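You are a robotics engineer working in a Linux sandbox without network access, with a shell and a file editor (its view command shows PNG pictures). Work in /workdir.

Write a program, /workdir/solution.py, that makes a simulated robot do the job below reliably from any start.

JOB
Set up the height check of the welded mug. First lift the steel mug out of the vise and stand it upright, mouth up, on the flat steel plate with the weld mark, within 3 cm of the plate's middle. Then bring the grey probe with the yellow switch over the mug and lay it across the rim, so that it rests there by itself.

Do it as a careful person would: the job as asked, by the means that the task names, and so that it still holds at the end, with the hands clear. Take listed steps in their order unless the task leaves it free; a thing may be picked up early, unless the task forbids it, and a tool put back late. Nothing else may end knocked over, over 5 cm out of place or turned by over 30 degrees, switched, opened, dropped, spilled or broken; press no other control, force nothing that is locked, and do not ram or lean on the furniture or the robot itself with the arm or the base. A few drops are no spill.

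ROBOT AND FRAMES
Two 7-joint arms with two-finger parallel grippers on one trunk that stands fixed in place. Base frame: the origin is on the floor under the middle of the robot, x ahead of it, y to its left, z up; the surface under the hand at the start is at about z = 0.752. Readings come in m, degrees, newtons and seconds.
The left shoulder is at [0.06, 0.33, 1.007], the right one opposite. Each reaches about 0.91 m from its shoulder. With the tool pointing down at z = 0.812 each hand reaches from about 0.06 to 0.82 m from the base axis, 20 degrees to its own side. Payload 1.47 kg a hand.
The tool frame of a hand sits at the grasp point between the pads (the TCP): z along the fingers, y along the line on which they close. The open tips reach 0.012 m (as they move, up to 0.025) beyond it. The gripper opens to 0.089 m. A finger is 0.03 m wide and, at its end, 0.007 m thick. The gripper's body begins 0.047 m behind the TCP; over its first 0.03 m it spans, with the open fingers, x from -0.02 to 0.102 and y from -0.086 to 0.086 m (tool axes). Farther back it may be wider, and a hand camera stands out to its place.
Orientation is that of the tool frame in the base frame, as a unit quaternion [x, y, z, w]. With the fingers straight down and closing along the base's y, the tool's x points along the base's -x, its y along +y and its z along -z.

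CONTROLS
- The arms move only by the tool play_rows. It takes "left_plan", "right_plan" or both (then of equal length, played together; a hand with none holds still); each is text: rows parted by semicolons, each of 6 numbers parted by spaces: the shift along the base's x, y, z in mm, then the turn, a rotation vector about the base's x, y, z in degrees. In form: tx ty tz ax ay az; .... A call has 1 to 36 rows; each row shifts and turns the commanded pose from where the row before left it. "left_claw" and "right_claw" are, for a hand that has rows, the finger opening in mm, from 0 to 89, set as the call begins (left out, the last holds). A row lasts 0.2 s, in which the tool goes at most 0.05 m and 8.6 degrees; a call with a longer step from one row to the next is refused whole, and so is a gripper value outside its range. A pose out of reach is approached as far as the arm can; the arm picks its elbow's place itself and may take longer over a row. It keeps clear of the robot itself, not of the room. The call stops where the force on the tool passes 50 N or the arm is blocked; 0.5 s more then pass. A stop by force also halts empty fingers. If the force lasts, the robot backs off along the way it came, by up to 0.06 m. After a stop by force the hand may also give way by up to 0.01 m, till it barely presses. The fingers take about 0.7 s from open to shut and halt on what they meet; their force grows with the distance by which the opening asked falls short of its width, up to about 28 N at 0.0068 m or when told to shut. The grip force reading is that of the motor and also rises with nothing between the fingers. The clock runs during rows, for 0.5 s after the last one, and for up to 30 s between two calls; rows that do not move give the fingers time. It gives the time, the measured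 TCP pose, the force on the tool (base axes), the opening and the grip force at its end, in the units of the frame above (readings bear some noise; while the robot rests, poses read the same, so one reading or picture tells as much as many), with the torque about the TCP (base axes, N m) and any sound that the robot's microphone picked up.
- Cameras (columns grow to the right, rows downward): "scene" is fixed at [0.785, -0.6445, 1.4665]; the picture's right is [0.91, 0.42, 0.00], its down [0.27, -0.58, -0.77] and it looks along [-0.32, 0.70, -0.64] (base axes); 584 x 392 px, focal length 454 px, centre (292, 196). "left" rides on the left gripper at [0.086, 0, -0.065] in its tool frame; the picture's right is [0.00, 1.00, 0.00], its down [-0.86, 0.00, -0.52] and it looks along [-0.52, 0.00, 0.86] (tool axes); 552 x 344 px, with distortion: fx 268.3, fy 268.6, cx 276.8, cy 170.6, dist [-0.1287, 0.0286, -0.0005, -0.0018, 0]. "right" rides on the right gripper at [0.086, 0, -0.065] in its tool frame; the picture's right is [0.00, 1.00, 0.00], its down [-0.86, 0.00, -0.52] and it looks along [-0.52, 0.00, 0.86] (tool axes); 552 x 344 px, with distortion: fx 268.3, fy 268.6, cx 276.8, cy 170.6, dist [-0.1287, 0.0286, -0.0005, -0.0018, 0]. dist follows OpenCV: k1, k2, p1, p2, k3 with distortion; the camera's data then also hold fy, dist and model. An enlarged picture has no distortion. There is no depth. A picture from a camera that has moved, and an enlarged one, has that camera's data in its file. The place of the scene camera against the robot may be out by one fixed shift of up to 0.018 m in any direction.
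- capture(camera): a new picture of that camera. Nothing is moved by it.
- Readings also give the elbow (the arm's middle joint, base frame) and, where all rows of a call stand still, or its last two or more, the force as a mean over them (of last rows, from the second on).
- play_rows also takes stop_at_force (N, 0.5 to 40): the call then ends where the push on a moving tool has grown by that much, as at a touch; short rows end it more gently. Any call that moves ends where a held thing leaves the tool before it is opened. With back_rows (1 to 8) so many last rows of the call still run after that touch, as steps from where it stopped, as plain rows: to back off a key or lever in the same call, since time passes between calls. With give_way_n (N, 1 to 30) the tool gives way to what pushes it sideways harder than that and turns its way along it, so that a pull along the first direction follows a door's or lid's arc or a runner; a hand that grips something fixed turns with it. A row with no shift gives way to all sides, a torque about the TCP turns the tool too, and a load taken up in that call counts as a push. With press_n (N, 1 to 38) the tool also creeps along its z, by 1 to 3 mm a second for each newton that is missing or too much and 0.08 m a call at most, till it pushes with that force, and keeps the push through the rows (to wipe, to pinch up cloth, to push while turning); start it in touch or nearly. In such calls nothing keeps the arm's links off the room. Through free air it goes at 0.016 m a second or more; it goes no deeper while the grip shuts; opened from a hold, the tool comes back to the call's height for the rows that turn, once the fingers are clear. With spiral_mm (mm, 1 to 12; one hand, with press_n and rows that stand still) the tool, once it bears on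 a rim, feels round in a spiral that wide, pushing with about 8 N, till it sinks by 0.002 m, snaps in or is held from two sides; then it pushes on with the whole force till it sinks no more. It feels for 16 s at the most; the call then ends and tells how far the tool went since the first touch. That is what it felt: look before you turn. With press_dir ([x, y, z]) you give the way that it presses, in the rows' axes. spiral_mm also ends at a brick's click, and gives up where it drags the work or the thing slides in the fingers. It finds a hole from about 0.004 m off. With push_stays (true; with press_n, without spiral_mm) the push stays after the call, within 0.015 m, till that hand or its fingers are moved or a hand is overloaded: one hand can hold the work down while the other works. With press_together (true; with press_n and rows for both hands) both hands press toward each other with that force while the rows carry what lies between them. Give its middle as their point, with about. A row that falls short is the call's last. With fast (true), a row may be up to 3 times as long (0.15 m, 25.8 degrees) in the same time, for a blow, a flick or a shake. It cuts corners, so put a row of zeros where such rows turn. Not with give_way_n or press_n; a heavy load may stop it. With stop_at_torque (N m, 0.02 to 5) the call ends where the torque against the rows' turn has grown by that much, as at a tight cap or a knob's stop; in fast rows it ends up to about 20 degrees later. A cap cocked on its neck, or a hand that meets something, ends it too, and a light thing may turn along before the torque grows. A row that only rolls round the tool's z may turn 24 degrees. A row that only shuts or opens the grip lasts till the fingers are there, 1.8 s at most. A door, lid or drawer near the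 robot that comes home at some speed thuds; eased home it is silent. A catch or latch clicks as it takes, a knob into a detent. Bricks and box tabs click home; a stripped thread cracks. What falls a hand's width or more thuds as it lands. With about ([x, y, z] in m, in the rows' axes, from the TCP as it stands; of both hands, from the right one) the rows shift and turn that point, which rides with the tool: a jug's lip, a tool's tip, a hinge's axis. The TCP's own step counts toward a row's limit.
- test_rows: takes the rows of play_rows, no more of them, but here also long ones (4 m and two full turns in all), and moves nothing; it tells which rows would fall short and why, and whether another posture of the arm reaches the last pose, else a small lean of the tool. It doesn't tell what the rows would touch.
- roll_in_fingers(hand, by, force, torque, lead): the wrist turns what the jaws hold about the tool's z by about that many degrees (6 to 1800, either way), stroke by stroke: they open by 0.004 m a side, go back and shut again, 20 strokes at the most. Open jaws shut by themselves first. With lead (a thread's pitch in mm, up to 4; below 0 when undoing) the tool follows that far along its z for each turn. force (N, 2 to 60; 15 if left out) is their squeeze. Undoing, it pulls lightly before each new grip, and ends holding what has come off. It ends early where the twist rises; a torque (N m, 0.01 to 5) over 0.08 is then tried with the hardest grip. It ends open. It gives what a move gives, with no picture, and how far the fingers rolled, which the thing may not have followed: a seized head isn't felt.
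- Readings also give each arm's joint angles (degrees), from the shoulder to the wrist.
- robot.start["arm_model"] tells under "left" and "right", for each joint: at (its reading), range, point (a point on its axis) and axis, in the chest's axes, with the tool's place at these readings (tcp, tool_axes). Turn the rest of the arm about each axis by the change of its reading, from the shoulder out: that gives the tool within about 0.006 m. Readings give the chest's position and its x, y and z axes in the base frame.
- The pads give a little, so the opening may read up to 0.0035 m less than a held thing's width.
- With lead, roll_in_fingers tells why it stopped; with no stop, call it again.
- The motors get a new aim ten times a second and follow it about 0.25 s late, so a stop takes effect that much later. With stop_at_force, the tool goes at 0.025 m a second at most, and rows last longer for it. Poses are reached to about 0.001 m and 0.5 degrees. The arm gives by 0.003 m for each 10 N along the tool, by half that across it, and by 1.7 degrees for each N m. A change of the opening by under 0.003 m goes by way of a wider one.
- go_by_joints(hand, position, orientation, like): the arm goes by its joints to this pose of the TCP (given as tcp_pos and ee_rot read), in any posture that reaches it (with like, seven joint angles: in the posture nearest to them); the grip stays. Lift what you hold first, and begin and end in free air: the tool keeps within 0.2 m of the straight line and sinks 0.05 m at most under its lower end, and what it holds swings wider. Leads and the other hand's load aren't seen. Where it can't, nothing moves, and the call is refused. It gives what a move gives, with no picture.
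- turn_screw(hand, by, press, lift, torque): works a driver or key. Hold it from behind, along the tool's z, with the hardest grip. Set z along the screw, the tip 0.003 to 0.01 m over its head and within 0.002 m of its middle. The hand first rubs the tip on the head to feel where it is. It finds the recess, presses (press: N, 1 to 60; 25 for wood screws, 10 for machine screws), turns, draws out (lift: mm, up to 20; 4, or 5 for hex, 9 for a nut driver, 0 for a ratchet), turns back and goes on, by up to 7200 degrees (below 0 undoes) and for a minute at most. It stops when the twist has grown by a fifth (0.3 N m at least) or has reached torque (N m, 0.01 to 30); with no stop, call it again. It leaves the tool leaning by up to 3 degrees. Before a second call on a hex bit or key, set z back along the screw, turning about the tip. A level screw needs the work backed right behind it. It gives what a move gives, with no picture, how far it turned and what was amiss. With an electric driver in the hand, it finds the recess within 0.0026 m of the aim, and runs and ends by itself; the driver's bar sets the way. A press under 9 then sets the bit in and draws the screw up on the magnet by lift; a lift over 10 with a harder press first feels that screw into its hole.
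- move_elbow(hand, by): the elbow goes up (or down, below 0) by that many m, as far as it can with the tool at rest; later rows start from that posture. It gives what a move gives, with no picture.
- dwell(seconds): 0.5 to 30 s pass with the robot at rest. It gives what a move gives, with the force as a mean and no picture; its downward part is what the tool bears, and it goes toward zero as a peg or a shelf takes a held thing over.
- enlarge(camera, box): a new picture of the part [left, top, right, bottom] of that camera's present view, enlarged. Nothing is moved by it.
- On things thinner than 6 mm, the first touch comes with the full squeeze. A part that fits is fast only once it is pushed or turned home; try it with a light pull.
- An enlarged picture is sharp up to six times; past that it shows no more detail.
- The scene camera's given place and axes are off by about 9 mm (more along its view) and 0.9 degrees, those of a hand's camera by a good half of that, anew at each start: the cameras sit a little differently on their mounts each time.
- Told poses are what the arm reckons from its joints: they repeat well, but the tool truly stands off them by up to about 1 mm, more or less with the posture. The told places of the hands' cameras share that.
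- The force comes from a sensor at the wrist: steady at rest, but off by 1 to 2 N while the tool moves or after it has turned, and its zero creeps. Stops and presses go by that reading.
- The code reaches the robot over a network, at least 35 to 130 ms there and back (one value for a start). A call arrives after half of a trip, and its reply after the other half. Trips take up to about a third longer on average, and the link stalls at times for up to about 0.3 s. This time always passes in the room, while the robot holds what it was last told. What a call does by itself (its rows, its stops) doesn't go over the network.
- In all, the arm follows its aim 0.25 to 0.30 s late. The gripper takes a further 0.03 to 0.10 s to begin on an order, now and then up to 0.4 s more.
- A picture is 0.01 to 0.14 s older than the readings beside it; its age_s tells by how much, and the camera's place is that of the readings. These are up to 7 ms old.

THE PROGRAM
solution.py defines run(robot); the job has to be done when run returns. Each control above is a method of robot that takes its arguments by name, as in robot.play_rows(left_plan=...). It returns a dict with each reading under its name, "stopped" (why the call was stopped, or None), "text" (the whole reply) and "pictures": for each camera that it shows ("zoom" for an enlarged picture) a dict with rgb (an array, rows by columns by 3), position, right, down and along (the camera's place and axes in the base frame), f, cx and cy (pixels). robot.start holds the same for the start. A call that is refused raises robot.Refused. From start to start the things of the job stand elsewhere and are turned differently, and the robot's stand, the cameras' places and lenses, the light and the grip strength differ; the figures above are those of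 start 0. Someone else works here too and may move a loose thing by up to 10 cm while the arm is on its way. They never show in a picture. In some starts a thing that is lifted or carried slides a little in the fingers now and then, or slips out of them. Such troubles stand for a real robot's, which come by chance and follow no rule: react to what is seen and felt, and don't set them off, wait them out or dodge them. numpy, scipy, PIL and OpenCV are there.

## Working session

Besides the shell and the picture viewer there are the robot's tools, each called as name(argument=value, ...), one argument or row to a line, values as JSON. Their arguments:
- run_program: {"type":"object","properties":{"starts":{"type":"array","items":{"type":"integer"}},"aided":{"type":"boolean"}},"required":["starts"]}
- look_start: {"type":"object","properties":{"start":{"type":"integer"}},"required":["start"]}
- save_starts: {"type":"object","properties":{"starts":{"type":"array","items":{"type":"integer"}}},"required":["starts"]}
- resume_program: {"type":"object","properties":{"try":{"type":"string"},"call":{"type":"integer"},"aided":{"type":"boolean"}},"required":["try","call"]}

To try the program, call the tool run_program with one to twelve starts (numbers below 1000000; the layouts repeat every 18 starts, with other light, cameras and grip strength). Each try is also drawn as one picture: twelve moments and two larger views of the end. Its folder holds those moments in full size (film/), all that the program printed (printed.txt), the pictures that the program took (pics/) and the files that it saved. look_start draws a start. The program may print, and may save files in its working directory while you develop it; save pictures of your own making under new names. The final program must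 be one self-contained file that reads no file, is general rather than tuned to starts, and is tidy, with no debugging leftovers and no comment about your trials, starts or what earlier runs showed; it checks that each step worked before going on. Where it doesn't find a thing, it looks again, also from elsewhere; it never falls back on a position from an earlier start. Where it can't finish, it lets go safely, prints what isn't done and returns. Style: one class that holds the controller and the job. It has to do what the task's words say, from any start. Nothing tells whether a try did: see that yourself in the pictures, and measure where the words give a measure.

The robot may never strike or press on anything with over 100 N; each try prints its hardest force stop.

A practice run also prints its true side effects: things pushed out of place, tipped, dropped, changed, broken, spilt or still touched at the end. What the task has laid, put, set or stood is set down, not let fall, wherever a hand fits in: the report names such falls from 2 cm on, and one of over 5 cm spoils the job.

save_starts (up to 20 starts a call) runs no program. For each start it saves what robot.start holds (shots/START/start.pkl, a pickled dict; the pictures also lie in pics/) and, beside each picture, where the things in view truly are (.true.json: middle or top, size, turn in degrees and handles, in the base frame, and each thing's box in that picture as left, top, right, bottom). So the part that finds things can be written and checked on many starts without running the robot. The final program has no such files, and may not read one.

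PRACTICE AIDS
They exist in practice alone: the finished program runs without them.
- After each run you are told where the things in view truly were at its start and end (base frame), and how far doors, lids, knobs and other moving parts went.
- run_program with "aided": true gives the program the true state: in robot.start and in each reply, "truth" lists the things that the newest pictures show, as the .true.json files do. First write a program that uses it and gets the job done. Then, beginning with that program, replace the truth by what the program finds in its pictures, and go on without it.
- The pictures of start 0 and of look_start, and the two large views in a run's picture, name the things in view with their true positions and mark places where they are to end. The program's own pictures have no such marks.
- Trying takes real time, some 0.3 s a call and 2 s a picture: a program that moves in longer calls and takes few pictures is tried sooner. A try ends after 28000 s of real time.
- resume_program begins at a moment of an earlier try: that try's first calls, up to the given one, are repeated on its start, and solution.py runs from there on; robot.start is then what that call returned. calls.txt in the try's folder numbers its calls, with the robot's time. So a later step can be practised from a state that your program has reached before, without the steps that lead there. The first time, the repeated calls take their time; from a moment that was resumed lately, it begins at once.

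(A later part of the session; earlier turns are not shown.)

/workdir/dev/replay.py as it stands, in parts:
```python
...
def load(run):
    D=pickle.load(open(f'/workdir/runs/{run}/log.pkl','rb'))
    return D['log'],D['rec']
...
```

```bash
cd /workdir/dev; cat s2_arms.py
```

```text
    # ------------------------------------------------------------------ arms

    @staticmethod
    def expect(condition, trouble):
        if not condition:
            raise RuntimeError(trouble)

    def inverse(self, hand, pose, joints):
        """The joint angles near these that reach the pose with the forearm above the clutter, or None."""
        chain = self.chain[hand]
        for _ in range(40):
            tool, points, axes = self.forward(hand, joints)
            offset, rotation = between(tool, pose)
            miss = np.r_[offset, 0.3 * np.radians(rotation)]
            if np.linalg.norm(miss) < 0.001:
                bent = np.linalg.norm(points[5] - points[1]) < (0.643 if self.load else 0.633)
                return joints if bent and points[3:6, 2].min() > CLUTTER_TOP + 0.05 else None
            slopes = np.r_[np.cross(axes, tool[:3, 3] - points).T, 0.3 * axes.T]
            step = slopes.T @ np.linalg.solve(slopes @ slopes.T + 2e-4 * np.eye(6), miss)
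            joints = np.clip(joints + step * min(1, 0.3 / np.abs(step).max()), chain.low + 0.1, chain.high - 0.1)
        return None

    def follow(self, hand, poses, joints):
        """The joint angles after going through the poses, or None where the arm can't do so with ease."""
        for pose in glide(poses, 0.06, 12)[1:]:
            before, joints = joints, self.inverse(hand, pose, joints)
            if joints is None or np.abs(joints - before).max() > 0.7 or self.slack(hand, joints) < 0.12:
                return None
        return joints

    def slack(self, hand, joints):
        return min((joints - self.chain[hand].low).min(), (self.chain[hand].high - joints).min())

    def postures(self, hand, pose):
        """Elbow-up postures that reach the pose, those farthest from the joints' stops first."""
        chain = self.chain[hand]
        x, y, _ = pose[:3, 3] - 0.25 * pose[:3, 2] - chain.points[0]
        seeds = [np.r_[np.arctan2(y, x) * chain.axes[0, 2], np.radians([-10, 0, 70, 0, 70, roll])] for roll in (0, 125, -125)]
        found = [joints for joints in (self.inverse(hand, pose, seed) for seed in seeds) if joints is not None]
        return sorted(found, key=lambda joints: np.abs(joints[[2, 4]]).sum() - 2 * min(self.slack(hand, joints), 0.6))

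    def move(self, hand, *poses, pace=0.03, **options):
        """Go straight from pose to pose. False where the hand was stopped or fell short."""
        path = glide([self.command[hand], *poses], pace, 6)
        for first in range(0, len(path) - 1, 36):
            part = path[first:first + 37]
            rows = [np.r_[1000 * offset, rotation] for offset, rotation in map(between, part, part[1:])]
            options[hand + "_plan"] = ";".join(" ".join(f"{value:.3f}" for value in row) for row in rows)
            stopped = self.call("play_rows", **options)["stopped"]
            distance, angle = apart(self.tool(hand), part[-1])
            if stopped or distance > 0.006 or angle > 3:
                self.command[hand] = self.tool(hand)
                return False
            self.command[hand] = part[-1]
        return True

    def fingers(self, hand, gap):
        self.call("play_rows", **{hand + "_plan": "0 0 0 0 0 0", hand + "_claw": round(1000 * gap, 1)})

    def above(self, hand, pose, joints, draws=(0, 0.05, 0.10, 0.15, 0.20)):
        """A pose at the safe height that is a straight move from this one, and its joint angles."""
        if pose[2, 3] > SAFE_HEIGHT - 0.005:
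            return pose, joints
        inward = unit((self.chain[hand].points[0] - pose[:3, 3]) * [1, 1, 0])
        for draw in draws:
            high = shift((SAFE_HEIGHT - pose[2, 3]) * Z + draw * inward) @ pose
            reached = self.follow(hand, [pose, high], joints)
            if reached is not None:
                break
        return high, joints if reached is None else reached

    def rise(self, hand):
        """Go up to the safe height; where that falls short, draw in toward the shoulder on the way."""
        if self.tool(hand)[2, 3] < SAFE_HEIGHT - 0.005:
            if not self.move(hand, self.above(hand, self.command[hand], self.joints(hand))[0]):
                self.move(hand, self.above(hand, self.command[hand], self.joints(hand), [0.15])[0])
            self.expect(self.tool(hand)[2, 3] > SAFE_HEIGHT - 0.05, f"the {hand} hand can't rise")

    def travel(self, hand, pose, joints):
        """Take an empty hand to a pose and posture, by way of the safe height."""
        self.rise(hand)
        high, like = self.above(hand, pose, joints)
        self.call("go_by_joints", hand=hand, position=high[:3, 3].tolist(), like=np.degrees(like).tolist(),
                  orientation=Rotation.from_matrix(high[:3, :3]).as_quat().tolist())
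        self.command[hand] = self.tool(hand)
        self.expect(high is pose or self.move(hand, pose), f"the {hand} hand didn't get to its place")

    def watch(self, hand, points):
        """Post a hand on its own side, clear of work at these points, with its camera on them."""
        points, side = np.array(points), HANDS[hand]
        eye = np.array([0.30, side * np.clip((side * points[:, 1]).max() + 0.36, 0.36, 0.66), TABLE + 0.44])
        sight = unit(points.mean(axis=0) - eye)
        for swing in (0, 15, -15, 30, -30):
            along = turn(Z, swing)[:3, :3] @ sight
            pose = frame(eye, along, np.cross(Z, along)) @ turn(X, -12) @ np.linalg.inv(self.lens_on_tool[hand])
            distance, angle = apart(self.tool(hand), pose)
            if distance < 0.05 and angle < 12:
                return
            for joints in self.postures(hand, pose):
                return self.travel(hand, pose, joints)
        self.rise(hand)

    # ------------------------------------------------------------------ planning

    def obstacles(self, name, pose):
        """The places and solids that the hand keeps off while it holds this thing, by its first solid, at this pose."""
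        things = {**self.known, name: pose, "vise": self.vise}
        return [(where, SOLIDS[other][other == name:]) for other, where in things.items() if where is not None]

    def strain(self, hand, name, pose, grip):
        """How awkward it is, for want of reach or room, to hold a thing thus; infinite where it can't be."""
        chain, tool, parts = self.chain[hand], pose @ grip.pose, hand_solids(grip.opening)
        wrist = place(np.linalg.inv(chain.tool), chain.points[5])
        shoulder = place(np.linalg.inv(tool), chain.points[1])
        stretch = np.hypot(shoulder[2] - wrist[2], np.linalg.norm(shoulder[:2]) - np.linalg.norm(wrist[:2]))
        if not 0.2 < stretch < 0.63 or -HANDS[hand] * tool[1, 3] > 0.8 * tool[0, 3]:
            return np.inf
        points = place(tool, parts)
        room = points[..., 2].min(axis=1) - TABLE
        for where, solids in self.obstacles(name, pose):
            local, back = place(np.linalg.inv(where), points), np.linalg.inv(tool) @ where
            for solid in solids:
                room = np.min([room, spacing(local, solid), spacing(place(back, solid), parts)], axis=0)
        if room.min() < 0.002:
            return np.inf
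        low = points[points[..., 2] < CLUTTER_TOP + 0.01]
        unseen = (self.bare.query(low[:, :2])[0] > 0.05).sum()
        return ((max(0, stretch - 0.50, 0.35 - stretch) / 0.06) ** 2 + 0.05 * unseen
                + (np.maximum(0, 1 - room[2:] / 0.025) ** 2).sum() * 2 + np.maximum(0, 1 - room[:2] / 0.004).sum())

    def route(self, name, pose, grip, goal):
        """Tool poses that lift a thing, carry it just above all else, and end over its goal."""
        floor = max(CLUTTER_TOP, lowest(name, goal) + 0.025)
        load = np.concatenate(SOLIDS[name] + list(place(grip, hand_solids(0.07))))
        poses = [blend(pose, goal, share * (2 - share), share) for share in np.linspace(0, 1, 9)]
        return [shift((floor - place(pose, load)[:, 2].min()) * Z) @ pose @ grip for pose in poses]

    def by_merit(self, options):
        """The possible options (cost first), cheapest first; after setbacks, others get a turn."""
        options = [(cost + 0.3 * len(self.setbacks) * self.random.random(), *option) for cost, *option in options]
        return sorted((option for option in options if np.isfinite(option[0])), key=lambda option: option[0])

    def endings(self, hand, name, grip, goals):
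        """The easiest goals for a thing that is held thus, each after its cost."""
        return self.by_merit((self.strain(hand, name, goal, grip) + (apart(self.known[name], goal)[1] / 150) ** 2, goal)
                             for goal in goals)[:12]

    def plan(self, name, goals):
        """The hand, grip and posture that take a thing to one of the goals most easily, or None."""
        pose, best, bound = self.known[name], None, np.inf
        options = self.by_merit((grip.cost + self.strain(hand, name, pose, grip), hand, grip)
                                for hand, grip in itertools.product(HANDS, self.grips(name)))
        for cost, hand, grip in options[:100]:
            if cost >= bound:
                break
            tool = pose @ grip.pose
            ready = tool @ shift(-APPROACH * Z)
            postures = [joints for joints in self.postures(hand, ready)
                        if self.follow(hand, [ready, tool], joints) is not None]
            endings = self.endings(hand, name, grip, goals) if postures else []
            for (more, goal), joints in itertools.product(endings, postures):
                if cost + more >= bound:
                    break
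                path = [ready, tool, *self.route(name, pose, grip.pose, goal), goal @ grip.pose]
                if self.follow(hand, path, joints) is not None:
                    best = SimpleNamespace(hand=hand, tool=tool, ready=ready, joints=joints, goal=goal)
                    bound = cost + more - 0.2
        return best

    def grips(self, name):
        """The ways to grip a thing as it lies: the tool's pose in the thing's frame, and more."""
        pose, grips = self.known[name], []

        def offer(tool, width, opening, cost):
            for flip in (0, 180):
                grips.append(SimpleNamespace(pose=np.linalg.inv(pose) @ tool @ turn(Z, flip), width=width,
                                             opening=opening, cost=cost + flip / 360))

        if name == "probe":
            width, height, overlap = (*PROBE[[2, 1]], 0.018) if self.on_its_side() else (*PROBE[1:], 0.026)
            up = max((sign * axis for sign in (1, -1) for axis in pose[:3, 1:3].T), key=lambda axis: axis[2])
            level = frame(place(pose, PROBE_BALANCE * X), up, pose[:3, 0])
            for lean, off, higher in lattice(range(-56, 57, 8), (0, 0.025, -0.025, 0.045, -0.045), (0, 0.007)):
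                tcp = frame([off, 0, height / 2 - overlap + higher + finger_reach(width, abs(lean))], -Z, X)
                cost = (lean / 22) ** 2 + (off / 0.013) ** 2 + higher / 0.003
                offer(level @ tcp @ turn(Y, lean), width, 1.4 * width, cost)
            return grips
        if abs(pose[2, 2]) > 0.7:
            levels, leans = [pose @ turn(Z, spin) for spin in range(0, 360, 30)], (0, 20, 35)
        else:
            levels, leans = [frame(pose[:3, 3], pose[:3, 2], Z)], (33,) if self.in_vise() else (33, 45, 60, 75, 90)
        overlap = min(self.overhang() - 0.003, 0.04) if self.in_vise() else 0.025
        for level, end, lean in itertools.product(levels, (0, 180), leans):
            tcp = frame((MUG_HEIGHT / 2 - overlap + finger_reach(2 * MUG_RADIUS, lean)) * Z, -Z, X)
            offer(level @ turn(X, end) @ tcp @ turn(Y, -lean), 2 * MUG_RADIUS, FULLY_OPEN, (lean / 70) ** 2)
        return grips

    def grip_near(self, hand, name, tool):
        """The possible grip that is most like this pose of the tool, or None if the thing no longer lies near it."""
        pose = self.known[name]
        options = [(np.divide(apart(tool, pose @ grip.pose), [0.02, 25]).sum(), grip) for grip in self.grips(name)]
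        for unlike, grip in sorted(options, key=lambda option: option[0]):
            if unlike < 1.5 and np.isfinite(self.strain(hand, name, pose, grip)):
                return grip
        return None
```

```bash
cd /workdir/dev; cat s3_job.py; cat tail.py; cat dropp.py dropm.py
```

```text
    # ------------------------------------------------------------------ how things stand

    def overhang(self):
        return VISE_OVERHANG + place(np.linalg.inv(self.vise), self.known["mug"][:3, 3])[2]

    def in_vise(self):
        if self.vise is None:
            return False
        mug = np.linalg.inv(self.vise) @ self.known["mug"]
        return np.linalg.norm(mug[:2, 3]) < 0.015 and abs(mug[2, 3]) < 0.06 and mug[2, 2] > 0.95

    def note_vise(self):
        """As long as nothing has moved the mug, it shows where the vise is."""
        mug = self.known["mug"]
        if not self.mug_touched and abs(mug[2, 3] - VISE_AXIS) < 0.015 and abs(mug[2, 2]) < 0.2:
            self.vise = frame(np.r_[mug[:2, 3], VISE_AXIS], mug[:3, 2] * [1, 1, 0], Z)
            self.known["mug"] = frame(self.vise[:3, 3], self.vise[:3, 2], mug[:3, 0])

    def on_its_side(self):
        return abs(self.known["probe"][2, 1]) > 0.7

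    def mug_stands(self):
        mug = self.known["mug"]
        return ("mug" in self.set_down and mug[2, 2] > 0.99 and beside(mug, self.known["plate"]) < PLATE_TOLERANCE
                and abs(lowest("mug", mug) - PLATE_TOP) < 0.015)

    def probe_rests(self):
        probe = self.known["probe"] @ shift(PROBE_BALANCE * X)
        return ("probe" in self.set_down and abs(probe[2, 0]) < 0.1 and abs(lowest("probe", probe) - RIM) < 0.012
                and beside(probe, self.known["mug"]) < RIM_TOLERANCE)

    def undone(self):
        """What is still to be done, in words."""
        steps = ["stand the mug on the plate", "lay the probe across its rim"]
        if not (self.known.keys() >= {"plate", "mug"} and self.mug_stands()):
            return steps
        return [] if "probe" in self.known and self.probe_rests() else steps[1:]

    def probe_in_the_way(self):
        """Whether the probe lies on the mug, or where the mug is to stand."""
        probe, mug = self.known["probe"], self.known["mug"]
        line = place(probe, np.linspace(-0.5, 0.5, 9)[:, None] * PROBE[0] * X)
        on_mug = probe[2, 3] > mug[2, 3] and np.linalg.norm(line[:, :2] - mug[:2, 3], axis=1).min() < MUG_RADIUS
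        return on_mug or np.linalg.norm(line[:, :2] - self.known["plate"][:2, 3], axis=1).min() < 0.065

    # ------------------------------------------------------------------ goals

    def on_plate(self):
        return headings(resting("mug", shift(self.known["plate"][:3, 3]), PLATE_TOP), 15)

    def probe_laid(self, spot, height):
        """Level poses of the probe, with the same side up as now, whose balance point is over the spot."""
        roll = 90 * np.round(np.arctan2(*self.known["probe"][2, 1:3]) / np.pi * 2)
        return [resting("probe", pose @ turn(X, roll) @ shift(-PROBE_BALANCE * X), height)
                for pose in headings(shift(np.r_[spot, 0]), 15)]

    def on_rim(self):
        self.expect(self.mug_stands(), "the mug is no longer in the middle of the plate")
        return self.probe_laid(self.known["mug"][:2, 3], RIM)

    def free_spots(self, name):
        """A few spots of bare table near the plate, with room for this thing and a hand."""
        spots = self.places(self.known["plate"], 0.4)
        around = np.array([radius * out[:2] for out, _ in ring(12) for radius in (0.04, 0.09)])
        room = 0.05 - self.bare.query(spots[:, None] + around)[0].max(axis=1)
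        for other in self.known.keys() - {name}:
            room = np.minimum(room, np.linalg.norm(spots - self.known[other][:2, 3], axis=1) - 0.18)
        spots = spots[room > 0]
        return spots[np.argsort(np.abs(np.linalg.norm(spots, axis=1) - 0.55) + 0.2 * np.abs(spots[:, 1]))[:4]]

    def probe_aside(self):
        return [pose for spot in self.free_spots("probe") for pose in self.probe_laid(spot, TABLE)]

    def probe_tipped(self):
        """On a free spot, rolled from its side so far that it sinks onto its underside when let go."""
        roll = np.copysign(TIPPED_ROLL, self.known["probe"][2, 1])
        return [pose for spot in self.free_spots("probe")
                for pose in headings(resting("probe", shift(np.r_[spot, 0]) @ turn(X, roll)), 15)]

    def mug_aside(self):
        """Lying on a free spot with its mouth toward the robot, from where it can be stood up."""
        return [pose @ turn(Z, spin) for spot in self.free_spots("mug") for spin in range(-110, 111, 55)
                for pose in headings(frame(np.r_[spot, TABLE + MUG_RADIUS], np.r_[-spot, 0], Z), 30, -90, 91)]

    # ------------------------------------------------------------------ handling

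    def holds(self):
        return abs(self.gap(self.load.hand) - self.load.grip.width + 0.001) < 0.006

    def line_up(self, hand, name, tool):
        """Look at a thing and set the open hand before it. The grip, or None if it is no longer near the tool pose."""
        self.locate(name, self.look_at(self.known[name][:3, 3]))
        self.note_vise()
        grip = self.grip_near(hand, name, tool)
        if grip:
            self.fingers(hand, grip.opening)
            self.expect(self.move(hand, self.known[name] @ grip.pose @ shift(-0.06 * Z)),
                        f"the hand didn't get before the {name}")
        return grip

    def pick(self, hand, name, tool):
        """After a last look, go in along the fingers and shut them on the thing."""
        grip = self.line_up(hand, name, tool)
        self.expect(grip, f"the {name} has moved away from the hand")
        tool = self.known[name] @ grip.pose
        self.set_down.discard(name)
        self.mug_touched |= name == "mug"
        if not self.move(hand, tool, stop_at_force=5):
            self.expect(apart(self.tool(hand), tool)[0] < 0.008, f"the fingers met something on the way to the {name}")
            self.move(hand, self.command[hand] @ shift(-0.004 * Z))
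        self.fingers(hand, 0)
        grip.pose = np.linalg.inv(self.known[name]) @ self.tool(hand)
        self.load = SimpleNamespace(hand=hand, name=name, grip=grip, home=self.known[name])
        self.expect(self.holds(), f"the fingers missed the {name}")

    def bear(self, *poses, **options):
        """Move the hand with its load. False where it was stopped or fell short."""
        load = self.load
        arrived = self.move(load.hand, *poses, **options)
        self.known[load.name] = self.tool(load.hand) @ np.linalg.inv(load.grip.pose)
        self.expect(self.holds(), f"the {load.name} slipped out of the fingers")
        return arrived

    def draw_out(self, hand, tool):
        """Draw the mug a little along the jaws, so that the fingers can take a deeper hold of it."""
        self.pick(hand, "mug", tool)
        self.bear(shift((0.042 - self.overhang()) * self.vise[:3, 2]) @ self.command[hand], pace=0.005)
        self.fingers(hand, FULLY_OPEN)
        self.load = None

    def regard_load(self, views):
        """Measure how the load sits in the fingers, where it can slide and swivel."""
        load, tool = self.load, self.tool(self.load.hand)
        slides, swivels = np.arange(-5, 6) * 0.008, np.radians(range(-64, 65, 8))
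        poses = tool @ nudge(lattice(slides, [0], slides, [0], swivels, [0])) @ np.linalg.inv(load.grip.pose)
        fits = [self.polish(load.name, pose, views, [0.008, 0.001, 0.008, 1, 8, 1], axes=tool)
                for pose in (self.known[load.name], poses[self.score(load.name, poses, views, 0.006)[:, 0].argmax()])]
        fit = fits[int(fits[1].points > 1.25 * fits[0].points + 2)]
        self.note("held " + load.name, fits, views)
        if fit.quality > 0.1:
            load.grip.pose = np.linalg.inv(fit.pose) @ tool
            self.known[load.name] = fit.pose

    def carry(self, goals):
        """Take the load to above the easiest of the goals, and return that goal."""
        hand, name, grip = self.load.hand, self.load.name, self.load.grip
        for _, goal in self.endings(hand, name, grip, goals):
            route = self.route(name, self.known[name], grip.pose, goal)
            path = [self.command[hand], *route, goal @ grip.pose]
            if self.follow(hand, path, self.joints(hand)) is not None and self.bear(*route):
                return goal
        raise RuntimeError(f"no way was found to carry the {name} to its place")

    def lower(self, goal):
        """Lower the load to its goal. True where it touched something."""
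        hand, tool = self.load.hand, goal @ self.load.grip.pose
        self.bear(shift((self.command[hand][2, 3] - tool[2, 3]) * Z) @ tool, pace=0.015)
        return not self.bear(shift(-0.012 * Z) @ tool, stop_at_force=3)

    def review(self, goal, goals, base):
        """Look at the load and at what it is to rest on. The goal that is now the most like this one."""
        views = self.look_at((goal[:3, 3] + self.known[self.load.name][:3, 3]) / 2)
        self.regard_load(views)
        if base:
            self.locate(base, views)
        return min(goals(), key=lambda pose: apart(pose, goal) @ np.array([1, 0.001]), default=goal)

    def put(self, goals, base):
        """Bring the load to a goal, until it is both felt and seen to sit there."""
        name = self.load.name
        for _ in range(5):
            goal = self.review(self.carry(goals()), goals, base)
            if beside(goal, self.known[name]) < 0.04:
                touched = self.lower(goal)
                goal = self.review(goal, goals, base)
                distance, tilt = apart(goal, self.known[name])[0], np.linalg.norm((goal - self.known[name])[2, :3])
                if touched and distance < 0.010 and tilt < np.radians(8):
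                    return
        raise RuntimeError(f"the {name} doesn't come to sit in its place")

    def release(self):
        load, self.load = self.load, None
        self.fingers(load.hand, load.grip.opening)
        self.move(load.hand, self.command[load.hand] @ shift(-APPROACH * Z), pace=0.02)

    def reach_for(self, name, goals):
        """Bring one hand before a thing, with the other watching. The plan, or None if there is none."""
        for _ in range(4):
            plan = self.plan(name, goals())
            if plan is None:
                return None
            self.watch(next(hand for hand in HANDS if hand != plan.hand), [plan.tool[:3, 3], plan.goal[:3, 3]])
            self.travel(plan.hand, plan.ready, plan.joints)
            if self.line_up(plan.hand, name, plan.tool):
                return plan
        raise RuntimeError(f"the {name} doesn't stay in one place")

    def transfer(self, name, goals, base=None):
        """Move a thing to one of its goals, which may be on another thing. False where no way is found."""
        plan = self.reach_for(name, goals)
        if plan is None:
            return False
        if name == "mug" and self.in_vise() and self.overhang() < 0.035:
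            self.draw_out(plan.hand, plan.tool)
        self.pick(plan.hand, name, plan.tool)
        self.bear(self.route(name, self.known[name], self.load.grip.pose, plan.goal)[0], pace=0.012)
        self.regard_load(self.look_at(self.known[name][:3, 3]))
        self.put(goals, base)
        self.release()
        self.set_down.add(name)
        views = self.look_at(self.known[name][:3, 3])
        for thing in dict.fromkeys([name, base, "plate"] if base else [name]):
            self.locate(thing, views)
        self.fallen.discard(name)
        return True

    def let_go(self):
        """After a setback: set a load down where it came from, or else where it is, and clear the hands."""
        if self.load and self.holds():
            try:
                self.lower(self.carry([self.load.home]))
            except self.troubles:
                if self.holds():
                    self.move(self.load.hand, shift(-0.2 * Z) @ self.command[self.load.hand], stop_at_force=4)
        if self.load:
            self.fallen.add(self.load.name)
            self.release()
        for hand in HANDS:
            if self.tool(hand)[2, 3] < CLUTTER_TOP + 0.03:
                self.move(hand, self.command[hand] @ shift(-0.05 * Z), pace=0.02)

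    # ------------------------------------------------------------------ the job

    def advance(self):
        """Do the step that the state of things calls for."""
        if self.mug_stands():
            moved = ((self.on_its_side() and len(self.setbacks) < 4 and self.transfer("probe", self.probe_tipped))
                     or self.transfer("probe", self.on_rim, "mug") or self.transfer("probe", self.probe_aside))
        elif self.probe_in_the_way():
            moved = self.transfer("probe", self.probe_aside)
        else:
            moved = self.transfer("mug", self.on_plate, "plate") or self.transfer("mug", self.mug_aside)
        self.expect(moved, "no way was found to take the next step")

    def run(self):
        self.true_cameras(list(self.first_views.values()))
        unsure = True
        for _ in range(ROUNDS):
            try:
                if unsure:
                    self.let_go()
                    self.survey()
                    self.note_vise()
                    unsure = False
                if not self.undone():
                    break
                self.advance()
            except self.troubles as trouble:
                print(f"Setback: {trouble}.")
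                self.setbacks.append(str(trouble))
                unsure = True
                if self.setbacks.count(str(trouble)) == PATIENCE:
                    break
        with contextlib.suppress(*self.troubles):
            self.let_go()
            for hand in HANDS:
                self.rise(hand)
        if unsure or self.undone():
            print(f"Not done: {'; '.join(self.undone()) or 'the last check'}.")
        else:
            print("The mug stands on the plate and the probe lies across its rim.")


def run(robot):
    HeightCheck(robot).run()


# ======== DEV ONLY
import pickle, time, traceback
_Base = HeightCheck
class HeightCheck(_Base):
    def __init__(s, robot):
        s.out = open('long.txt', 'w'); s.log = []; s.T = {}; s.t0 = time.time(); s.n = 0; s.rec = []
        s.eat(robot.start)
        s.log.append(('start', {}, s.slim(robot.start)))
        _Base.__init__(s, robot)
    def P(s, *a):
        print('[%d %.0fs/%.0f]' % (s.n, s.state['clock'], time.time() - s.t0), *a, file=s.out); s.out.flush()
    def eat(s, r):
        for t in r.get('truth') or []: s.T[t['name'].split()[-1] if 'mode' not in t['name'] else 'm'] = t
    def slim(s, r):
        r = dict(r)
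        if r.get('pictures'):
            r['pictures'] = {k: {**p, 'rgb': cv2.imencode('.png', np.ascontiguousarray(p['rgb']))[1]} for k, p in r['pictures'].items()}
        return r
    def call(s, control, **k):
        s.n += 1
        try: r = _Base.call(s, control, **k)
        except Exception as e:
            s.P('REFUSED', control, k, e); raise
        s.eat(r); s.log.append((control, k, s.slim(r)))
        if control in ('play_rows', 'go_by_joints'):
            h = k.get('hand') or ('left' if 'left_plan' in k else 'right'); st = s.state
            s.P(control[:4], h, {a: b for a, b in k.items() if a in ('stop_at_force', h + '_claw')}, st[h + '_tcp_pos'], 'F', st[h + '_force'], 'gap', st[h + '_finger_gap'],
                'q', np.round(st[h + '_joint angles']).astype(int).tolist(), (r.get('stopped') or '')[:70])
        return r
    def err(s, name, pose):
        t = s.T.get(name.split()[-1])
        if not t or 'pendant' in name: return np.round(pose[:3, 3] * 1000).tolist()
        off = {'mug': 0.0195 * X, 'probe': 0.008 * X, 'plate': NONE}[name.split()[-1]]
        return np.round((place(pose, off) - t['centre']) * 1000).astype(int).tolist()
    def note(s, name, fits, views):
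        fits = sorted(fits, key=lambda f: -f.points)
        s.rec.append((s.n, name, [(f.pose, f.points, f.quality) for f in fits], dict(s.mounts), dict(s.T)))
        s.P('FIT', name, len(views), ' '.join('%.0f/%.2f@%d' % (f.points, f.quality, 1000 * apart(f.pose, fits[0].pose)[0]) for f in fits[:5]),
            *(['err', s.err(name, fits[0].pose), 'tilt %.0f' % np.degrees(np.arccos(np.clip(fits[0].pose[2, 2], -1, 1))), s.T.get(name.split()[-1], {}).get('tilt')] if fits else []))
    def find(s, name, *a, **k):
        p = _Base.find(s, name, *a, **k)
        s.P('   ->', name, None if p is None else s.err(name, p.pose))
        return p
    def plan(s, name, goals):
        p = _Base.plan(s, name, goals)
        s.P('PLAN', name, p and (p.hand, 'z', p.ready[:3, 2].round(2).tolist(), 'x', p.ready[:3, 0].round(2).tolist(), np.degrees(p.joints).round().tolist(), 'turn %.0f' % apart(s.known[name], p.goal)[1], 'at', (1000 * place(np.linalg.inv(s.known[name]), p.tool[:3, 3])).round().tolist()))
        return p
    def let_go(s):
        s.P('LETGO'); _Base.let_go(s)
    def run(s):
        try: _Base.run(s)
        except Exception:
            print(traceback.format_exc()[-1500:])
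        finally:
            s.P('END', {c: ((m[:3] * 1000).round().tolist(), np.degrees(m[3:]).round(1).tolist()) for c, m in s.mounts.items()})
            pickle.dump(dict(log=s.log, rec=s.rec), open('log.pkl', 'wb'))


_B3 = HeightCheck
class HeightCheck(_B3):
    """dev only: tilts the hand and opens the fingers once on the probe's way"""
    def bear(s, *poses, **k):
        if s.load.name == 'probe' and len(poses) == 9 and not hasattr(s, 'dropped'):
            s.dropped = True
            r = np.random.default_rng(int(s.robot.start['pictures']['scene']['rgb'].astype(int).sum()) % 100000 + 1)
            n = int(r.choice([0, 0, 0, 0, 1, 2, 3])); h = s.load.hand
            s.move(h, *poses[:n + 1]); c = s.command[h]; o = shift(c[:3, 3]); a = s.known['probe'][:3, 0]
            roll, pitch, yaw = r.choice([-1, 1]) * r.uniform(25, 55), r.uniform(-10, 25), r.uniform(-40, 40)
            s.move(h, o @ turn(Z, yaw) @ turn(a, roll) @ np.linalg.inv(o) @ c @ turn(Y, pitch)); s.P('DROP', n, roll, pitch, yaw); print('DROP', n, round(roll))
            s.call('play_rows', **{h + '_plan': '0 0 0 0 0 0', h + '_claw': 60})
            s.move(h, shift(0.02 * Z) @ s.command[h]); s.move(h, shift(0.02 * Z) @ c); s.fingers(h, 0)
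            poses = [s.command[h]]
        return _B3.bear(s, *poses, **k)


_B4 = HeightCheck
class HeightCheck(_B4):
    """dev only: opens the fingers once on the mug's way"""
    def bear(s, *poses, **k):
        if s.load.name == 'mug' and len(poses) == 9 and not hasattr(s, 'droppedm'):
            s.droppedm = True
            r = np.random.default_rng(int(s.robot.start['pictures']['scene']['rgb'].astype(int).sum()) % 100000 + 2)
            n = int(r.choice([0, 0, 1, 2, 3, 5, 8])); h = s.load.hand
            s.move(h, *poses[:n + 1]); s.P('DROP', n); print('DROP mug', n)
            s.call('play_rows', **{h + '_plan': '0 0 0 0 0 0', h + '_claw': 78})
            s.move(h, shift(0.03 * Z) @ s.command[h]); s.fingers(h, 0)
            poses = [s.command[h]]
        return _B4.bear(s, *poses, **k)
```

```bash
cd /workdir; ls runs | tail -40; cat dev/sl.py; cat dev/off.py; cat dev/replay.py; cat dev/v1.py
```

```text
014_start3
014_start4
014_start8
014_start9
015_start0
015_start1
015_start11
015_start3
015_start36
015_start9
016_start0
016_start1
016_start11
016_start3
016_start36
016_start9
017_start0
017_start14
017_start16
017_start2
017_start26
017_start5
017_start7
017_start9
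018_start0
018_start10
018_start16
018_start2
018_start4
018_start5
018_start6
018_start7
019_start1
019_start11
019_start12
019_start13
019_start15
019_start17
019_start3
019_start8
# every lift of a thing: grip, and where a loss came
from replay import *
import re
for run in sys.argv[1:]:
    L,rec=load(run); out=[]
    for n,(c,k,r) in enumerate(L):
        for h in HANDS:
            if k.get(h+'_claw')==0 and 0.02<r[h+'_finger_gap']<0.05:
                z0=r[h+'_tcp_pos'][2]; t0=r['clock']; s='%s g%.0f F%.0f z%.0f'%(h[0],1000*r[h+'_finger_gap'],r[h+'_grasp_force'],1000*(z0-TABLE))
                for c2,k2,r2 in L[n+1:]:
                    if h+'_claw' in k2: s+=' ok'; break
                    if c2=='play_rows' and r2[h+'_finger_gap']<0.02: s+=' LOST +%.0fmm %.1fs %s'%(1000*(r2[h+'_tcp_pos'][2]-z0),r2['clock']-t0,(re.findall('row \d+',r2['stopped'] or '') or [''])[0]); break
                out.append(s)
    print(run,' | '.join(out))
import sys,json,pickle,glob,time,os
sys.path.insert(0,'/workdir/dev')
src=''.join(open(f).read() for f in sorted(glob.glob('/workdir/dev/s[0-9]_*.py')))
exec(compile(src,'sol','exec'),globals())
from mont import mont
np.set_printoptions(precision=3,suppress=True,linewidth=170)
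def start(s):
    d=pickle.load(open(f'/workdir/shots/{s}/start.pkl','rb')); T={}
    for c in ['scene','left','right']:
        for t in json.load(open(f'/workdir/shots/{s}/pics/000_{c}.true.json'))['things']: T[t['name']]=t
    j=HeightCheck(SimpleNamespace(Refused=OSError,start=d)); V=[j.make_view(c,d['pictures'][c]) for c in('left','right','scene')]
    return j,V,T
def truth0(T):
    p=T['weld test plate']; r=T['laser height probe']; m=T['steel mug']
    return dict(plate=shift(p['centre'])@turn(Z,p['yaw']),probe=shift(r['centre'])@turn(Z,r['yaw'])@shift(-0.008*X),
      mug=shift(m['centre'])@turn(Z,m['yaw']-90)@turn(X,-8)@frame(-0.0195*Z,-X,Z))
def draw(j,v,items,box=None,up=1):
    im=v.rgb[:,:,::-1].copy(); im[v.free==0]=im[v.free==0]//2+np.array([60,0,0],np.uint8)
    im=cv2.resize(im,None,fx=up,fy=up,interpolation=cv2.INTER_CUBIC)
    for name,pose,col in items:
        M=OUTLINES[name]; e=place(np.linalg.inv(pose),j.eye(v)[:3,3]); s=unit(e-M[:,:3])
        sh=((s*M[:,6:9]).sum(1)+M[:,15]>=0)&((s*M[:,9:12]).sum(1)<=0)
        P=M[:,:3]+M[:,12:13]*unit(np.cross(M[:,3:6],s))
        u,d=j.project(v,place(pose,P[sh]))
        for a in (u[d>0.01]+0.5)*up-0.5:
            if np.abs(a).max()<5000: cv2.circle(im,(int(a[0]*16),int(a[1]*16)),20,col,-1,cv2.LINE_AA,4)
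    if box is not None:
        u,d=j.project(v,box[0]); r=int(box[1]*v.f/max(d,0.05)*up); u=np.clip((u*up),-3000,3000)
        im=cv2.getRectSubPix(im,(int(2.6*r),2*r),(float(u[0]),float(u[1])))
    return im
from off import *
def load(run):
    D=pickle.load(open(f'/workdir/runs/{run}/log.pkl','rb'))
    return D['log'],D['rec']
def fat(r):
    r=dict(r)
    if r.get('pictures'): r['pictures']={k:{**p,'rgb':cv2.imdecode(p['rgb'],1)} for k,p in r['pictures'].items()}
    return r
def at(run,n,count=3):
    """job as it was after call n, with the last views"""
    L,rec=load(run); j=HeightCheck(SimpleNamespace(Refused=OSError,start=fat(L[0][2]))); V=[]
    r=[x for x in rec if x[0]>=n]; r=r[0] if r else rec[-1]; j.mounts=dict(r[3])
    for i,(c,k,rep) in enumerate(L[1:n+1],1):
        j.state.update(rep)
        if i>n-count and c in('capture','enlarge'): V.append(j.make_view(k['camera'],list(fat(rep)['pictures'].values())[0]))
    return j,V,r
if __name__=='__main__':
    import cProfile,pstats,resource
    L,rec=load(sys.argv[1]); N=int(sys.argv[2])
    class Rb:
        Refused=type('Refused',(Exception,),{}); start=fat(L[0][2]); i=0
        def __getattr__(s,name):
            def f(**k):
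                s.i+=1
                if s.i>N or L[s.i][0]!=name: print('end at',s.i,name,L[s.i][0]); raise SystemExit
                return fat(L[s.i][2])
            return f
    p=cProfile.Profile(); p.enable()
    try: run(Rb())
    except SystemExit: pass
    p.disable(); pstats.Stats(p).sort_stats('tottime').print_stats(12); print('RSS MB',resource.getrusage(resource.RUSAGE_SELF).ru_maxrss/1024)
# v1.py run n count name : views with best fits and slate channel
from replay import *
run,n,count=sys.argv[1],int(sys.argv[2]),int(sys.argv[3]); name=sys.argv[4]
L,rec=load(run); j,V,_=at(run,n,count)
r=[x for x in rec if x[0]==n and x[1]==name][0]; F=r[2]
nm=name.split()[-1]
ims=[]
for v in V:
    ims.append(cv2.resize(v.rgb[:,:,::-1],(552,344)))
for v in V:
    im=draw(j,v,[(nm,F[0][0],(0,255,0))]); f=j.features(v,1)[SLATE]
    im[...,2]=np.maximum(im[...,2],(f*2.0).astype(np.uint8)); ims.append(cv2.resize(im,(552,344)))
k=len(V); cv2.imwrite('/tmp/m.png',np.vstack([np.hstack(ims[:k]),np.hstack(ims[k:])]))
```

```bash
cd /workdir; for d in runs/01[789]*; do echo "$d: $(cat $d/printed.txt | tr '\n' '|' | cut -c1-400)"; done
```

```text
runs/017_start0: Setback: no way was found to take the next step.|Setback: no way was found to take the next step.|Setback: no way was found to take the next step.|Setback: no way was found to take the next step.|Setback: no way was found to take the next step.|Setback: no way was found to take the next step.|Setback: no way was found to take the next step.|Setback: no way was found to take the next step.|Setback:
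runs/017_start14: The mug stands on the plate and the probe lies across its rim.|
runs/017_start16: Setback: the probe has moved away from the hand.|Setback: no way was found to take the next step.|Setback: no way was found to take the next step.|Setback: no way was found to take the next step.|Setback: no way was found to take the next step.|Setback: no way was found to take the next step.|Setback: no way was found to take the next step.|The mug stands on the plate and the probe lies across its
runs/017_start2: Setback: the mug is not where it was.|The mug stands on the plate and the probe lies across its rim.|
runs/017_start26: The mug stands on the plate and the probe lies across its rim.|
runs/017_start5: The mug stands on the plate and the probe lies across its rim.|
runs/017_start7: Setback: the probe slipped out of the fingers.|Setback: the probe is not where it was.|Setback: the probe is not where it was.|Setback: the left hand can't rise.|Setback: the left hand can't rise.|Setback: the left hand can't rise.|Setback: the left hand can't rise.|Setback: the left hand can't rise.|Setback: the left hand can't rise.|Setback: the left hand can't rise.|Setback: the left hand can't
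runs/017_start9: The mug stands on the plate and the probe lies across its rim.|
runs/018_start0: DROP 2 25|Setback: the probe slipped out of the fingers.|Setback: the fingers met something on the way to the probe.|The mug stands on the plate and the probe lies across its rim.|
runs/018_start10: DROP 0 -38|Setback: the probe slipped out of the fingers.|Setback: no way was found to carry the probe to its place.|Setback: no way was found to carry the probe to its place.|The mug stands on the plate and the probe lies across its rim.|
runs/018_start16: DROP 0 -43|Setback: the probe slipped out of the fingers.|The mug stands on the plate and the probe lies across its rim.|
runs/018_start2: DROP 0 47|Setback: the probe slipped out of the fingers.|The mug stands on the plate and the probe lies across its rim.|
runs/018_start4: DROP 8 -48|Setback: the probe slipped out of the fingers.|Setback: no way was found to take the next step.|Setback: no way was found to take the next step.|Setback: no way was found to take the next step.|Setback: no way was found to take the next step.|Setback: no way was found to take the next step.|Setback: no way was found to take the next step.|Setback: no way was found to take the next step.
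runs/018_start5: DROP 1 -51|Setback: the probe slipped out of the fingers.|The mug stands on the plate and the probe lies across its rim.|
runs/018_start6: Setback: the probe slipped out of the fingers.|DROP 8 -50|Setback: the probe slipped out of the fingers.|Setback: the probe is not in sight.|Setback: the probe is not in sight.|Setback: the probe is not in sight.|Setback: the probe is not in sight.|Setback: the probe is not in sight.|Setback: the probe is not in sight.|Setback: the probe is not in sight.|Setback: the probe is not in sight.|Setback
runs/018_start7: DROP 0 -36|Setback: the probe slipped out of the fingers.|The mug stands on the plate and the probe lies across its rim.|
runs/019_start1: DROP mug 1|Setback: the mug slipped out of the fingers.|Setback: no way was found to carry the mug to its place.|Setback: no way was found to carry the mug to its place.|Setback: no way was found to carry the mug to its place.|Setback: the probe slipped out of the fingers.|Setback: no way was found to take the next step.|Setback: no way was found to take the next step.|Setback: no way was found to
runs/019_start11: DROP mug 3|Setback: the mug slipped out of the fingers.|The mug stands on the plate and the probe lies across its rim.|
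runs/019_start12: DROP mug 2|Setback: the mug slipped out of the fingers.|The mug stands on the plate and the probe lies across its rim.|
runs/019_start13: DROP mug 5|Setback: the mug slipped out of the fingers.|Setback: the probe slipped out of the fingers.|Setback: the probe slipped out of the fingers.|The mug stands on the plate and the probe lies across its rim.|
runs/019_start15: DROP mug 8|Setback: the mug slipped out of the fingers.|Setback: no way was found to carry the mug to its place.|Setback: the probe slipped out of the fingers.|Setback: the fingers missed the probe.|Setback: the probe slipped out of the fingers.|The mug stands on the plate and the probe lies across its rim.|
runs/019_start17: DROP mug 0|Setback: the mug slipped out of the fingers.|The mug stands on the plate and the probe lies across its rim.|
runs/019_start3: DROP mug 3|Setback: the mug slipped out of the fingers.|Setback: the probe slipped out of the fingers.|The mug stands on the plate and the probe lies across its rim.|
runs/019_start8: DROP mug 2|Setback: the mug slipped out of the fingers.|Setback: the probe slipped out of the fingers.|Setback: the probe slipped out of the fingers.|Setback: the probe slipped out of the fingers.|The mug stands on the plate and the probe lies across its rim.|
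```

```bash
cd /workdir; grep -n -A14 '^\[21[0-9] ' runs/019_start15/long.txt | cut -c1-230 | awk '!s[$0]++' | head -50; ls runs/019_start15 runs/019_start15/film; tail -5 runs/019_start15/calls.txt | cut -c1-200
```

```text
181:[212 250s/526] FIT probe 3 102/0.30@0 101/0.30@0 42/0.21@1 39/0.14@16 28/0.16@16 err [0, 0, -1] tilt 3 0
182:[212 250s/526]    -> probe [0, 0, 0]
183:[213 254s/528] play left {'left_claw': np.float64(56.0)} [0.538, 0.1405, 0.8622] F [-3.6, -4.5, 2.2] gap 0.0562 q [18, 21, 3, 107, 2, 60, 17] 
184:[214 254s/529] play left {} [0.5344, 0.14, 0.8429] F [-3.5, -4.5, 2.4] gap 0.0562 q [18, 22, 3, 109, 2, 57, 18] 
185:[217 254s/534] FIT probe 3 92/0.29@0 91/0.29@0 40/0.15@17 32/0.19@0 31/0.13@36 err [0, 0, -2] tilt 3 0
186:[217 254s/534]    -> probe [-1, 0, 0]
187:[218 258s/536] play left {'left_claw': np.float64(56.0)} [0.5344, 0.1401, 0.8415] F [-3.7, -4.4, 2.3] gap 0.0562 q [18, 22, 3, 109, 2, 57, 18] 
188:[219 259s/537] play left {} [0.5344, 0.1401, 0.8415] F [-3.8, -4.4, 2.4] gap 0.0562 q [18, 22, 3, 109, 2, 57, 18] 
189-[220 262s/540] play left {'stop_at_force': 5} [0.5245, 0.1402, 0.7825] F [-0.2, 0.1, 0.1] gap 0.0562 q [18, 26, 3, 113, 2, 48, 18] 
190-[221 263s/541] play left {'left_claw': 0} [0.5248, 0.1404, 0.7825] F [-0.1, -0.3, 0.2] gap 0.0 q [18, 26, 3, 113, 2, 48, 18] 
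191-[221 263s/541] LETGO
192-[222 264s/542] play left {'left_claw': np.float64(56.0)} [0.5248, 0.1404, 0.7825] F [0.0, -0.2, 0.1] gap 0.0559 q [18, 26, 3, 113, 2, 48, 18] 
193-[223 265s/543] play left {} [0.5362, 0.1399, 0.8614] F [-0.1, -0.3, 0.0] gap 0.0559 q [18, 20, 3, 107, 2, 60, 18] 
194-[224 267s/544] play left {} [0.543, 0.1403, 0.9108] F [-0.1, 0.2, -0.2] gap 0.0559 q [17, 18, 3, 102, 2, 68, 18] 
195-[225 268s/546] play left {} [0.5435, 0.1398, 1.0318] F [0.1, -0.2, -0.4] gap 0.0559 q [17, 15, 4, 87, 2, 86, 19] 
196-[231 268s/553] FIT plate 3 36/0.35@0 36/0.35@0 12/0.12@31 err [1, 1, -1] tilt 0 0
197-[231 268s/553]    -> plate [2, 1, 0]
198-[234 268s/559] FIT probe 3 114/0.31@0 113/0.31@0 41/0.16@3 39/0.15@4 34/0.18@1 err [0, -1, -1] tilt 3 0
199-[234 268s/559]    -> probe [0, -1, 0]
200-[237 268s/564] FIT mug 3 61/0.38@0 61/0.37@0 14/0.10@55 13/0.09@14 8/0.06@127 err [0, -1, 0] tilt 0 0
201-[237 268s/564]    -> mug [-1, -1, 0]
202-[238 268s/565] FIT pendant 1 26/0.21@0 26/0.21@4 17/0.14@101 err [819.0, 357.0, 750.0] tilt 0 0
runs/019_start15:
calls.txt
film
film.png
log.pkl
long.txt
pics
printed.txt
solution.py

runs/019_start15/film:
00_0s.png
01_28s.png
02_47s.png
03_74s.png
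04_88s.png
05_116s.png
06_142s.png
07_183s.png
08_213s.png
09_268s.png
10_300s.png
11_348s.png
298 342.9 s play_rows
299 343.0 s enlarge
300 343.1 s capture
301 343.6 s enlarge
302 348.1 s play_rows
```

```bash
cd /workdir/dev; cat > t20.py <<'E'
from replay import *
L,rec=load(sys.argv[1]); a,b=int(sys.argv[2]),int(sys.argv[3])
for n,(c,k,r) in enumerate(L):
    if a<=n<=b:
        for t in r.get('truth') or []:
            if sys.argv[4] in t['name']: print(n,c,k.get('camera',''),r['clock'],t['centre'],t.get('yaw'),t.get('tilt'))
E
python t20.py 019_start15 205 235 probe
```

```text
Traceback (most recent call last):
  File "/workdir/dev/t20.py", line 6, in <module>
    if sys.argv[4] in t['name']: print(n,c,k.get('camera',''),r['clock'],t['centre'],t.get('yaw'),t.get('tilt'))
                                                              ~^^^^^^^^^
KeyError: 'clock'
```

```bash
cd /workdir/dev; sed -i "s/r\['clock'\]/r.get('clock')/" t20.py; python t20.py 019_start15 195 236 probe; sed -n 165,180p ../runs/019_start15/long.txt | cut -c1-220
```

```text
195 enlarge scene None [0.528, 0.159, 0.778] 0.0 38
195 enlarge scene None [0.472, 0.172, 0.794] None None
196 capture left None [0.528, 0.159, 0.778] 0.0 38
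196 capture left None [0.472, 0.172, 0.794] None None
197 enlarge right None [0.528, 0.159, 0.778] 0.0 38
197 enlarge right None [0.472, 0.172, 0.794] None None
198 play_rows  234.1 [0.528, 0.155, 0.776] 0.0 34
198 play_rows  234.1 [0.473, 0.168, 0.794] None None
199 play_rows  235.5 [0.526, 0.14, 0.767] -2.0 0
199 play_rows  235.5 [0.471, 0.142, 0.789] None None
200 enlarge scene None [0.526, 0.14, 0.767] -2.0 0
200 enlarge scene None [0.471, 0.142, 0.789] None None
201 capture left None [0.526, 0.14, 0.767] -2.0 0
201 capture left None [0.471, 0.142, 0.789] None None
202 enlarge right None [0.526, 0.14, 0.767] -2.0 0
202 enlarge right None [0.471, 0.142, 0.789] None None
203 enlarge scene None [0.526, 0.14, 0.767] -2.0 0
203 enlarge scene None [0.471, 0.142, 0.789] None None
204 capture left None [0.526, 0.14, 0.767] -2.0 0
204 capture left None [0.471, 0.142, 0.789] None None
205 enlarge right None [0.526, 0.14, 0.767] -2.0 0
205 enlarge right None [0.471, 0.142, 0.789] None None
206 go_by_joints  244.2 [0.526, 0.14, 0.767] -2.0 0
206 go_by_joints  244.2 [0.471, 0.142, 0.789] None None
207 play_rows  246.2 [0.526, 0.14, 0.767] -2.0 0
207 play_rows  246.2 [0.471, 0.142, 0.789] None None
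208 go_by_joints  248.2 [0.526, 0.14, 0.767] -2.0 0
208 go_by_joints  248.2 [0.471, 0.142, 0.789] None None
209 play_rows  250.0 [0.526, 0.14, 0.767] -2.0 0
209 play_rows  250.0 [0.471, 0.142, 0.789] None None
210 enlarge scene None [0.526, 0.14, 0.767] -2.0 0
210 enlarge scene None [0.471, 0.142, 0.789] None None
211 capture left None [0.526, 0.14, 0.767] -2.0 0
211 capture left None [0.471, 0.142, 0.789] None None
212 enlarge right None [0.526, 0.14, 0.767] -2.0 0
212 enlarge right None [0.471, 0.142, 0.789] None None
213 play_rows  253.6 [0.526, 0.14, 0.767] -2.0 0
213 play_rows  253.6 [0.471, 0.142, 0.789] None None
214 play_rows  254.4 [0.526, 0.14, 0.767] -2.0 0
214 play_rows  254.4 [0.471, 0.142, 0.789] None None
215 enlarge scene None [0.526, 0.14, 0.767] -2.0 0
215 enlarge scene None [0.471, 0.142, 0.789] None None
216 capture left None [0.526, 0.14, 0.767] -2.0 0
216 capture left None [0.471, 0.142, 0.789] None None
217 enlarge right None [0.526, 0.14, 0.767] -2.0 0
217 enlarge right None [0.471, 0.142, 0.789] None None
218 play_rows  257.8 [0.526, 0.14, 0.767] -2.0 0
218 play_rows  257.8 [0.471, 0.142, 0.789] None None
219 play_rows  258.6 [0.526, 0.14, 0.767] -2.0 0
219 play_rows  258.6 [0.471, 0.142, 0.789] None None
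220 play_rows  261.6 [0.512, 0.241, 0.767] 29.0 0
220 play_rows  261.6 [0.464, 0.214, 0.789] None None
221 play_rows  262.8 [0.512, 0.241, 0.767] 29.0 0
221 play_rows  262.8 [0.464, 0.214, 0.789] None None
222 play_rows  264.0 [0.512, 0.241, 0.767] 29.0 0
222 play_rows  264.0 [0.464, 0.214, 0.789] None None
223 play_rows  265.4 [0.512, 0.241, 0.767] 29.0 0
223 play_rows  265.4 [0.464, 0.214, 0.789] None None
224 play_rows  266.6 [0.512, 0.241, 0.767] 29.0 0
224 play_rows  266.6 [0.464, 0.214, 0.789] None None
225 play_rows  268.2 [0.512, 0.241, 0.767] 29.0 0
225 play_rows  268.2 [0.464, 0.214, 0.789] None None
226 capture scene None [0.512, 0.241, 0.767] 29.0 0
226 capture scene None [0.464, 0.214, 0.789] None None
227 capture left None [0.512, 0.241, 0.767] 29.0 0
227 capture left None [0.464, 0.214, 0.789] None None
228 capture right None [0.512, 0.241, 0.767] 29.0 0
228 capture right None [0.464, 0.214, 0.789] None None
229 enlarge scene None [0.512, 0.241, 0.767] 29.0 0
229 enlarge scene None [0.464, 0.214, 0.789] None None
230 enlarge left None [0.512, 0.241, 0.767] 29.0 0
230 enlarge left None [0.464, 0.214, 0.789] None None
231 enlarge right None [0.512, 0.241, 0.767] 29.0 0
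231 enlarge right None [0.464, 0.214, 0.789] None None
232 enlarge scene None [0.512, 0.241, 0.767] 29.0 0
232 enlarge scene None [0.464, 0.214, 0.789] None None
233 enlarge left None [0.512, 0.241, 0.767] 29.0 0
233 enlarge left None [0.464, 0.214, 0.789] None None
234 enlarge right None [0.512, 0.241, 0.767] 29.0 0
234 enlarge right None [0.464, 0.214, 0.789] None None
235 enlarge scene None [0.512, 0.241, 0.767] 29.0 0
235 enlarge scene None [0.464, 0.214, 0.789] None None
236 enlarge left None [0.512, 0.241, 0.767] 29.0 0
236 enlarge left None [0.464, 0.214, 0.789] None None
[189 225s/472] play left {} [0.5269, 0.134, 0.9051] F [2.5, 4.3, -2.6] gap 0.03 q [77, 21, -36, 120, -55, 62, 62] 
[192 225s/478] FIT held probe 3 50/0.34@0 50/0.34@0 err [1, 0, 0] tilt 38 39
[193 227s/480] play left {} [0.5297, 0.1332, 0.9051] F [2.1, 4.2, -2.5] gap 0.03 q [76, 23, -35, 117, -51, 64, 60] 
[194 232s/488] play left {'stop_at_force': 3} [0.5302, 0.1332, 0.798] F [-0.1, 0.2, -1.8] gap 0.03 q [73, 38, -33, 116, -50, 54, 68] stopped in row 5 (left hand): the force on the tool changed by as much
[197 232s/492] FIT held probe 3 51/0.34@0 50/0.33@1 err [0, 1, 0] tilt 38 38
[198 234s/495] play left {'left_claw': np.float64(42.0)} [0.5298, 0.134, 0.7983] F [0.5, -0.3, -0.4] gap 0.0426 q [73, 37, -33, 116, -50, 54, 68] 
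[199 236s/498] play left {} [0.4892, 0.0792, 0.8407] F [0.0, 0.0, -0.1] gap 0.0426 q [78, 32, -30, 113, -45, 65, 66] 
[202 236s/503] FIT probe 3 86/0.34@0 85/0.33@0 49/0.20@4 38/0.15@14 37/0.15@13 err [1, 0, 0] tilt 2 0
[202 236s/504]    -> probe [0, 0, 0]
[205 236s/512] FIT probe 3 85/0.34@0 85/0.33@0 85/0.33@0 37/0.15@13 34/0.15@13 err [1, 0, 0] tilt 2 0
[205 236s/513]    -> probe [1, 0, 0]
[205 236s/513] PLAN probe ('left', 'z', [-0.14, 0.01, -0.99], 'x', [0.99, -0.04, -0.14], [18.0, 21.0, 3.0, 107.0, 2.0, 60.0, 17.0], 'turn 77', 'at', [8.0, 0.0, 15.0])
[206 244s/516] go_b right {} [0.342, -0.3614, 1.1917] F [0.2, -0.1, 0.0] gap 0.0889 q [-41, -35, 1, 117, 37, 106, 80] 
[207 246s/518] play left {} [0.4889, 0.0782, 1.0321] F [0.2, -0.2, 0.0] gap 0.0426 q [82, 13, -31, 106, -49, 85, 51] 
[208 248s/520] go_b left {} [0.5381, 0.1395, 1.0316] F [-3.7, -4.2, 2.4] gap 0.0426 q [18, 14, 3, 88, 2, 86, 18] 
[209 250s/521] play left {} [0.5383, 0.14, 0.8626] F [-3.7, -4.2, 2.7] gap 0.0426 q [18, 21, 3, 106, 2, 60, 18] 
```

```bash
cd /workdir/dev; python sl.py $(cd ../runs; ls -d 01[79]*) 2>&1 | cut -c1-330
```

```text
/workdir/dev/sl.py:12: SyntaxWarning: invalid escape sequence '\d'
  if c2=='play_rows' and r2[h+'_finger_gap']<0.02: s+=' LOST +%.0fmm %.1fs %s'%(1000*(r2[h+'_tcp_pos'][2]-z0),r2['clock']-t0,(re.findall('row \d+',r2['stopped'] or '') or [''])[0]); break
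017_start0 
017_start14 l g40 F23 z31 ok
017_start16 l g40 F28 z30 ok
017_start2 l g40 F28 z32 ok
017_start26 l g40 F20 z32 ok
017_start5 l g40 F27 z28 ok
017_start7 l g40 F28 z31 LOST +113mm 2.9s row 12
017_start9 l g40 F26 z29 ok
019_start1 l g40 F28 z32 LOST +116mm 3.0s row 12
019_start11 l g40 F27 z32 ok
019_start12 l g40 F28 z32 ok
019_start13 l g40 F28 z32 LOST +109mm 2.8s row 12 | l g30 F28 z51 LOST +31mm 12.8s row 4 | r g43 F28 z40 ok
019_start15 l g40 F28 z32 LOST +114mm 2.9s row 12 | l g30 F28 z51 ok | l g40 F27 z28 LOST +83mm 2.3s row 9 | l g40 F28 z28 ok
019_start17 l g40 F28 z32 ok
019_start3 l g40 F28 z31 LOST +63mm 1.9s row 7 | l g40 F28 z31 ok
019_start8 l g40 F28 z32 LOST +105mm 2.7s row 11 | l g30 F28 z51 ok | l g40 F28 z29 LOST +74mm 2.2s row 8 | r g40 F28 z31 LOST +149mm 3.6s row 13 | r g30 F28 z50 ok
```

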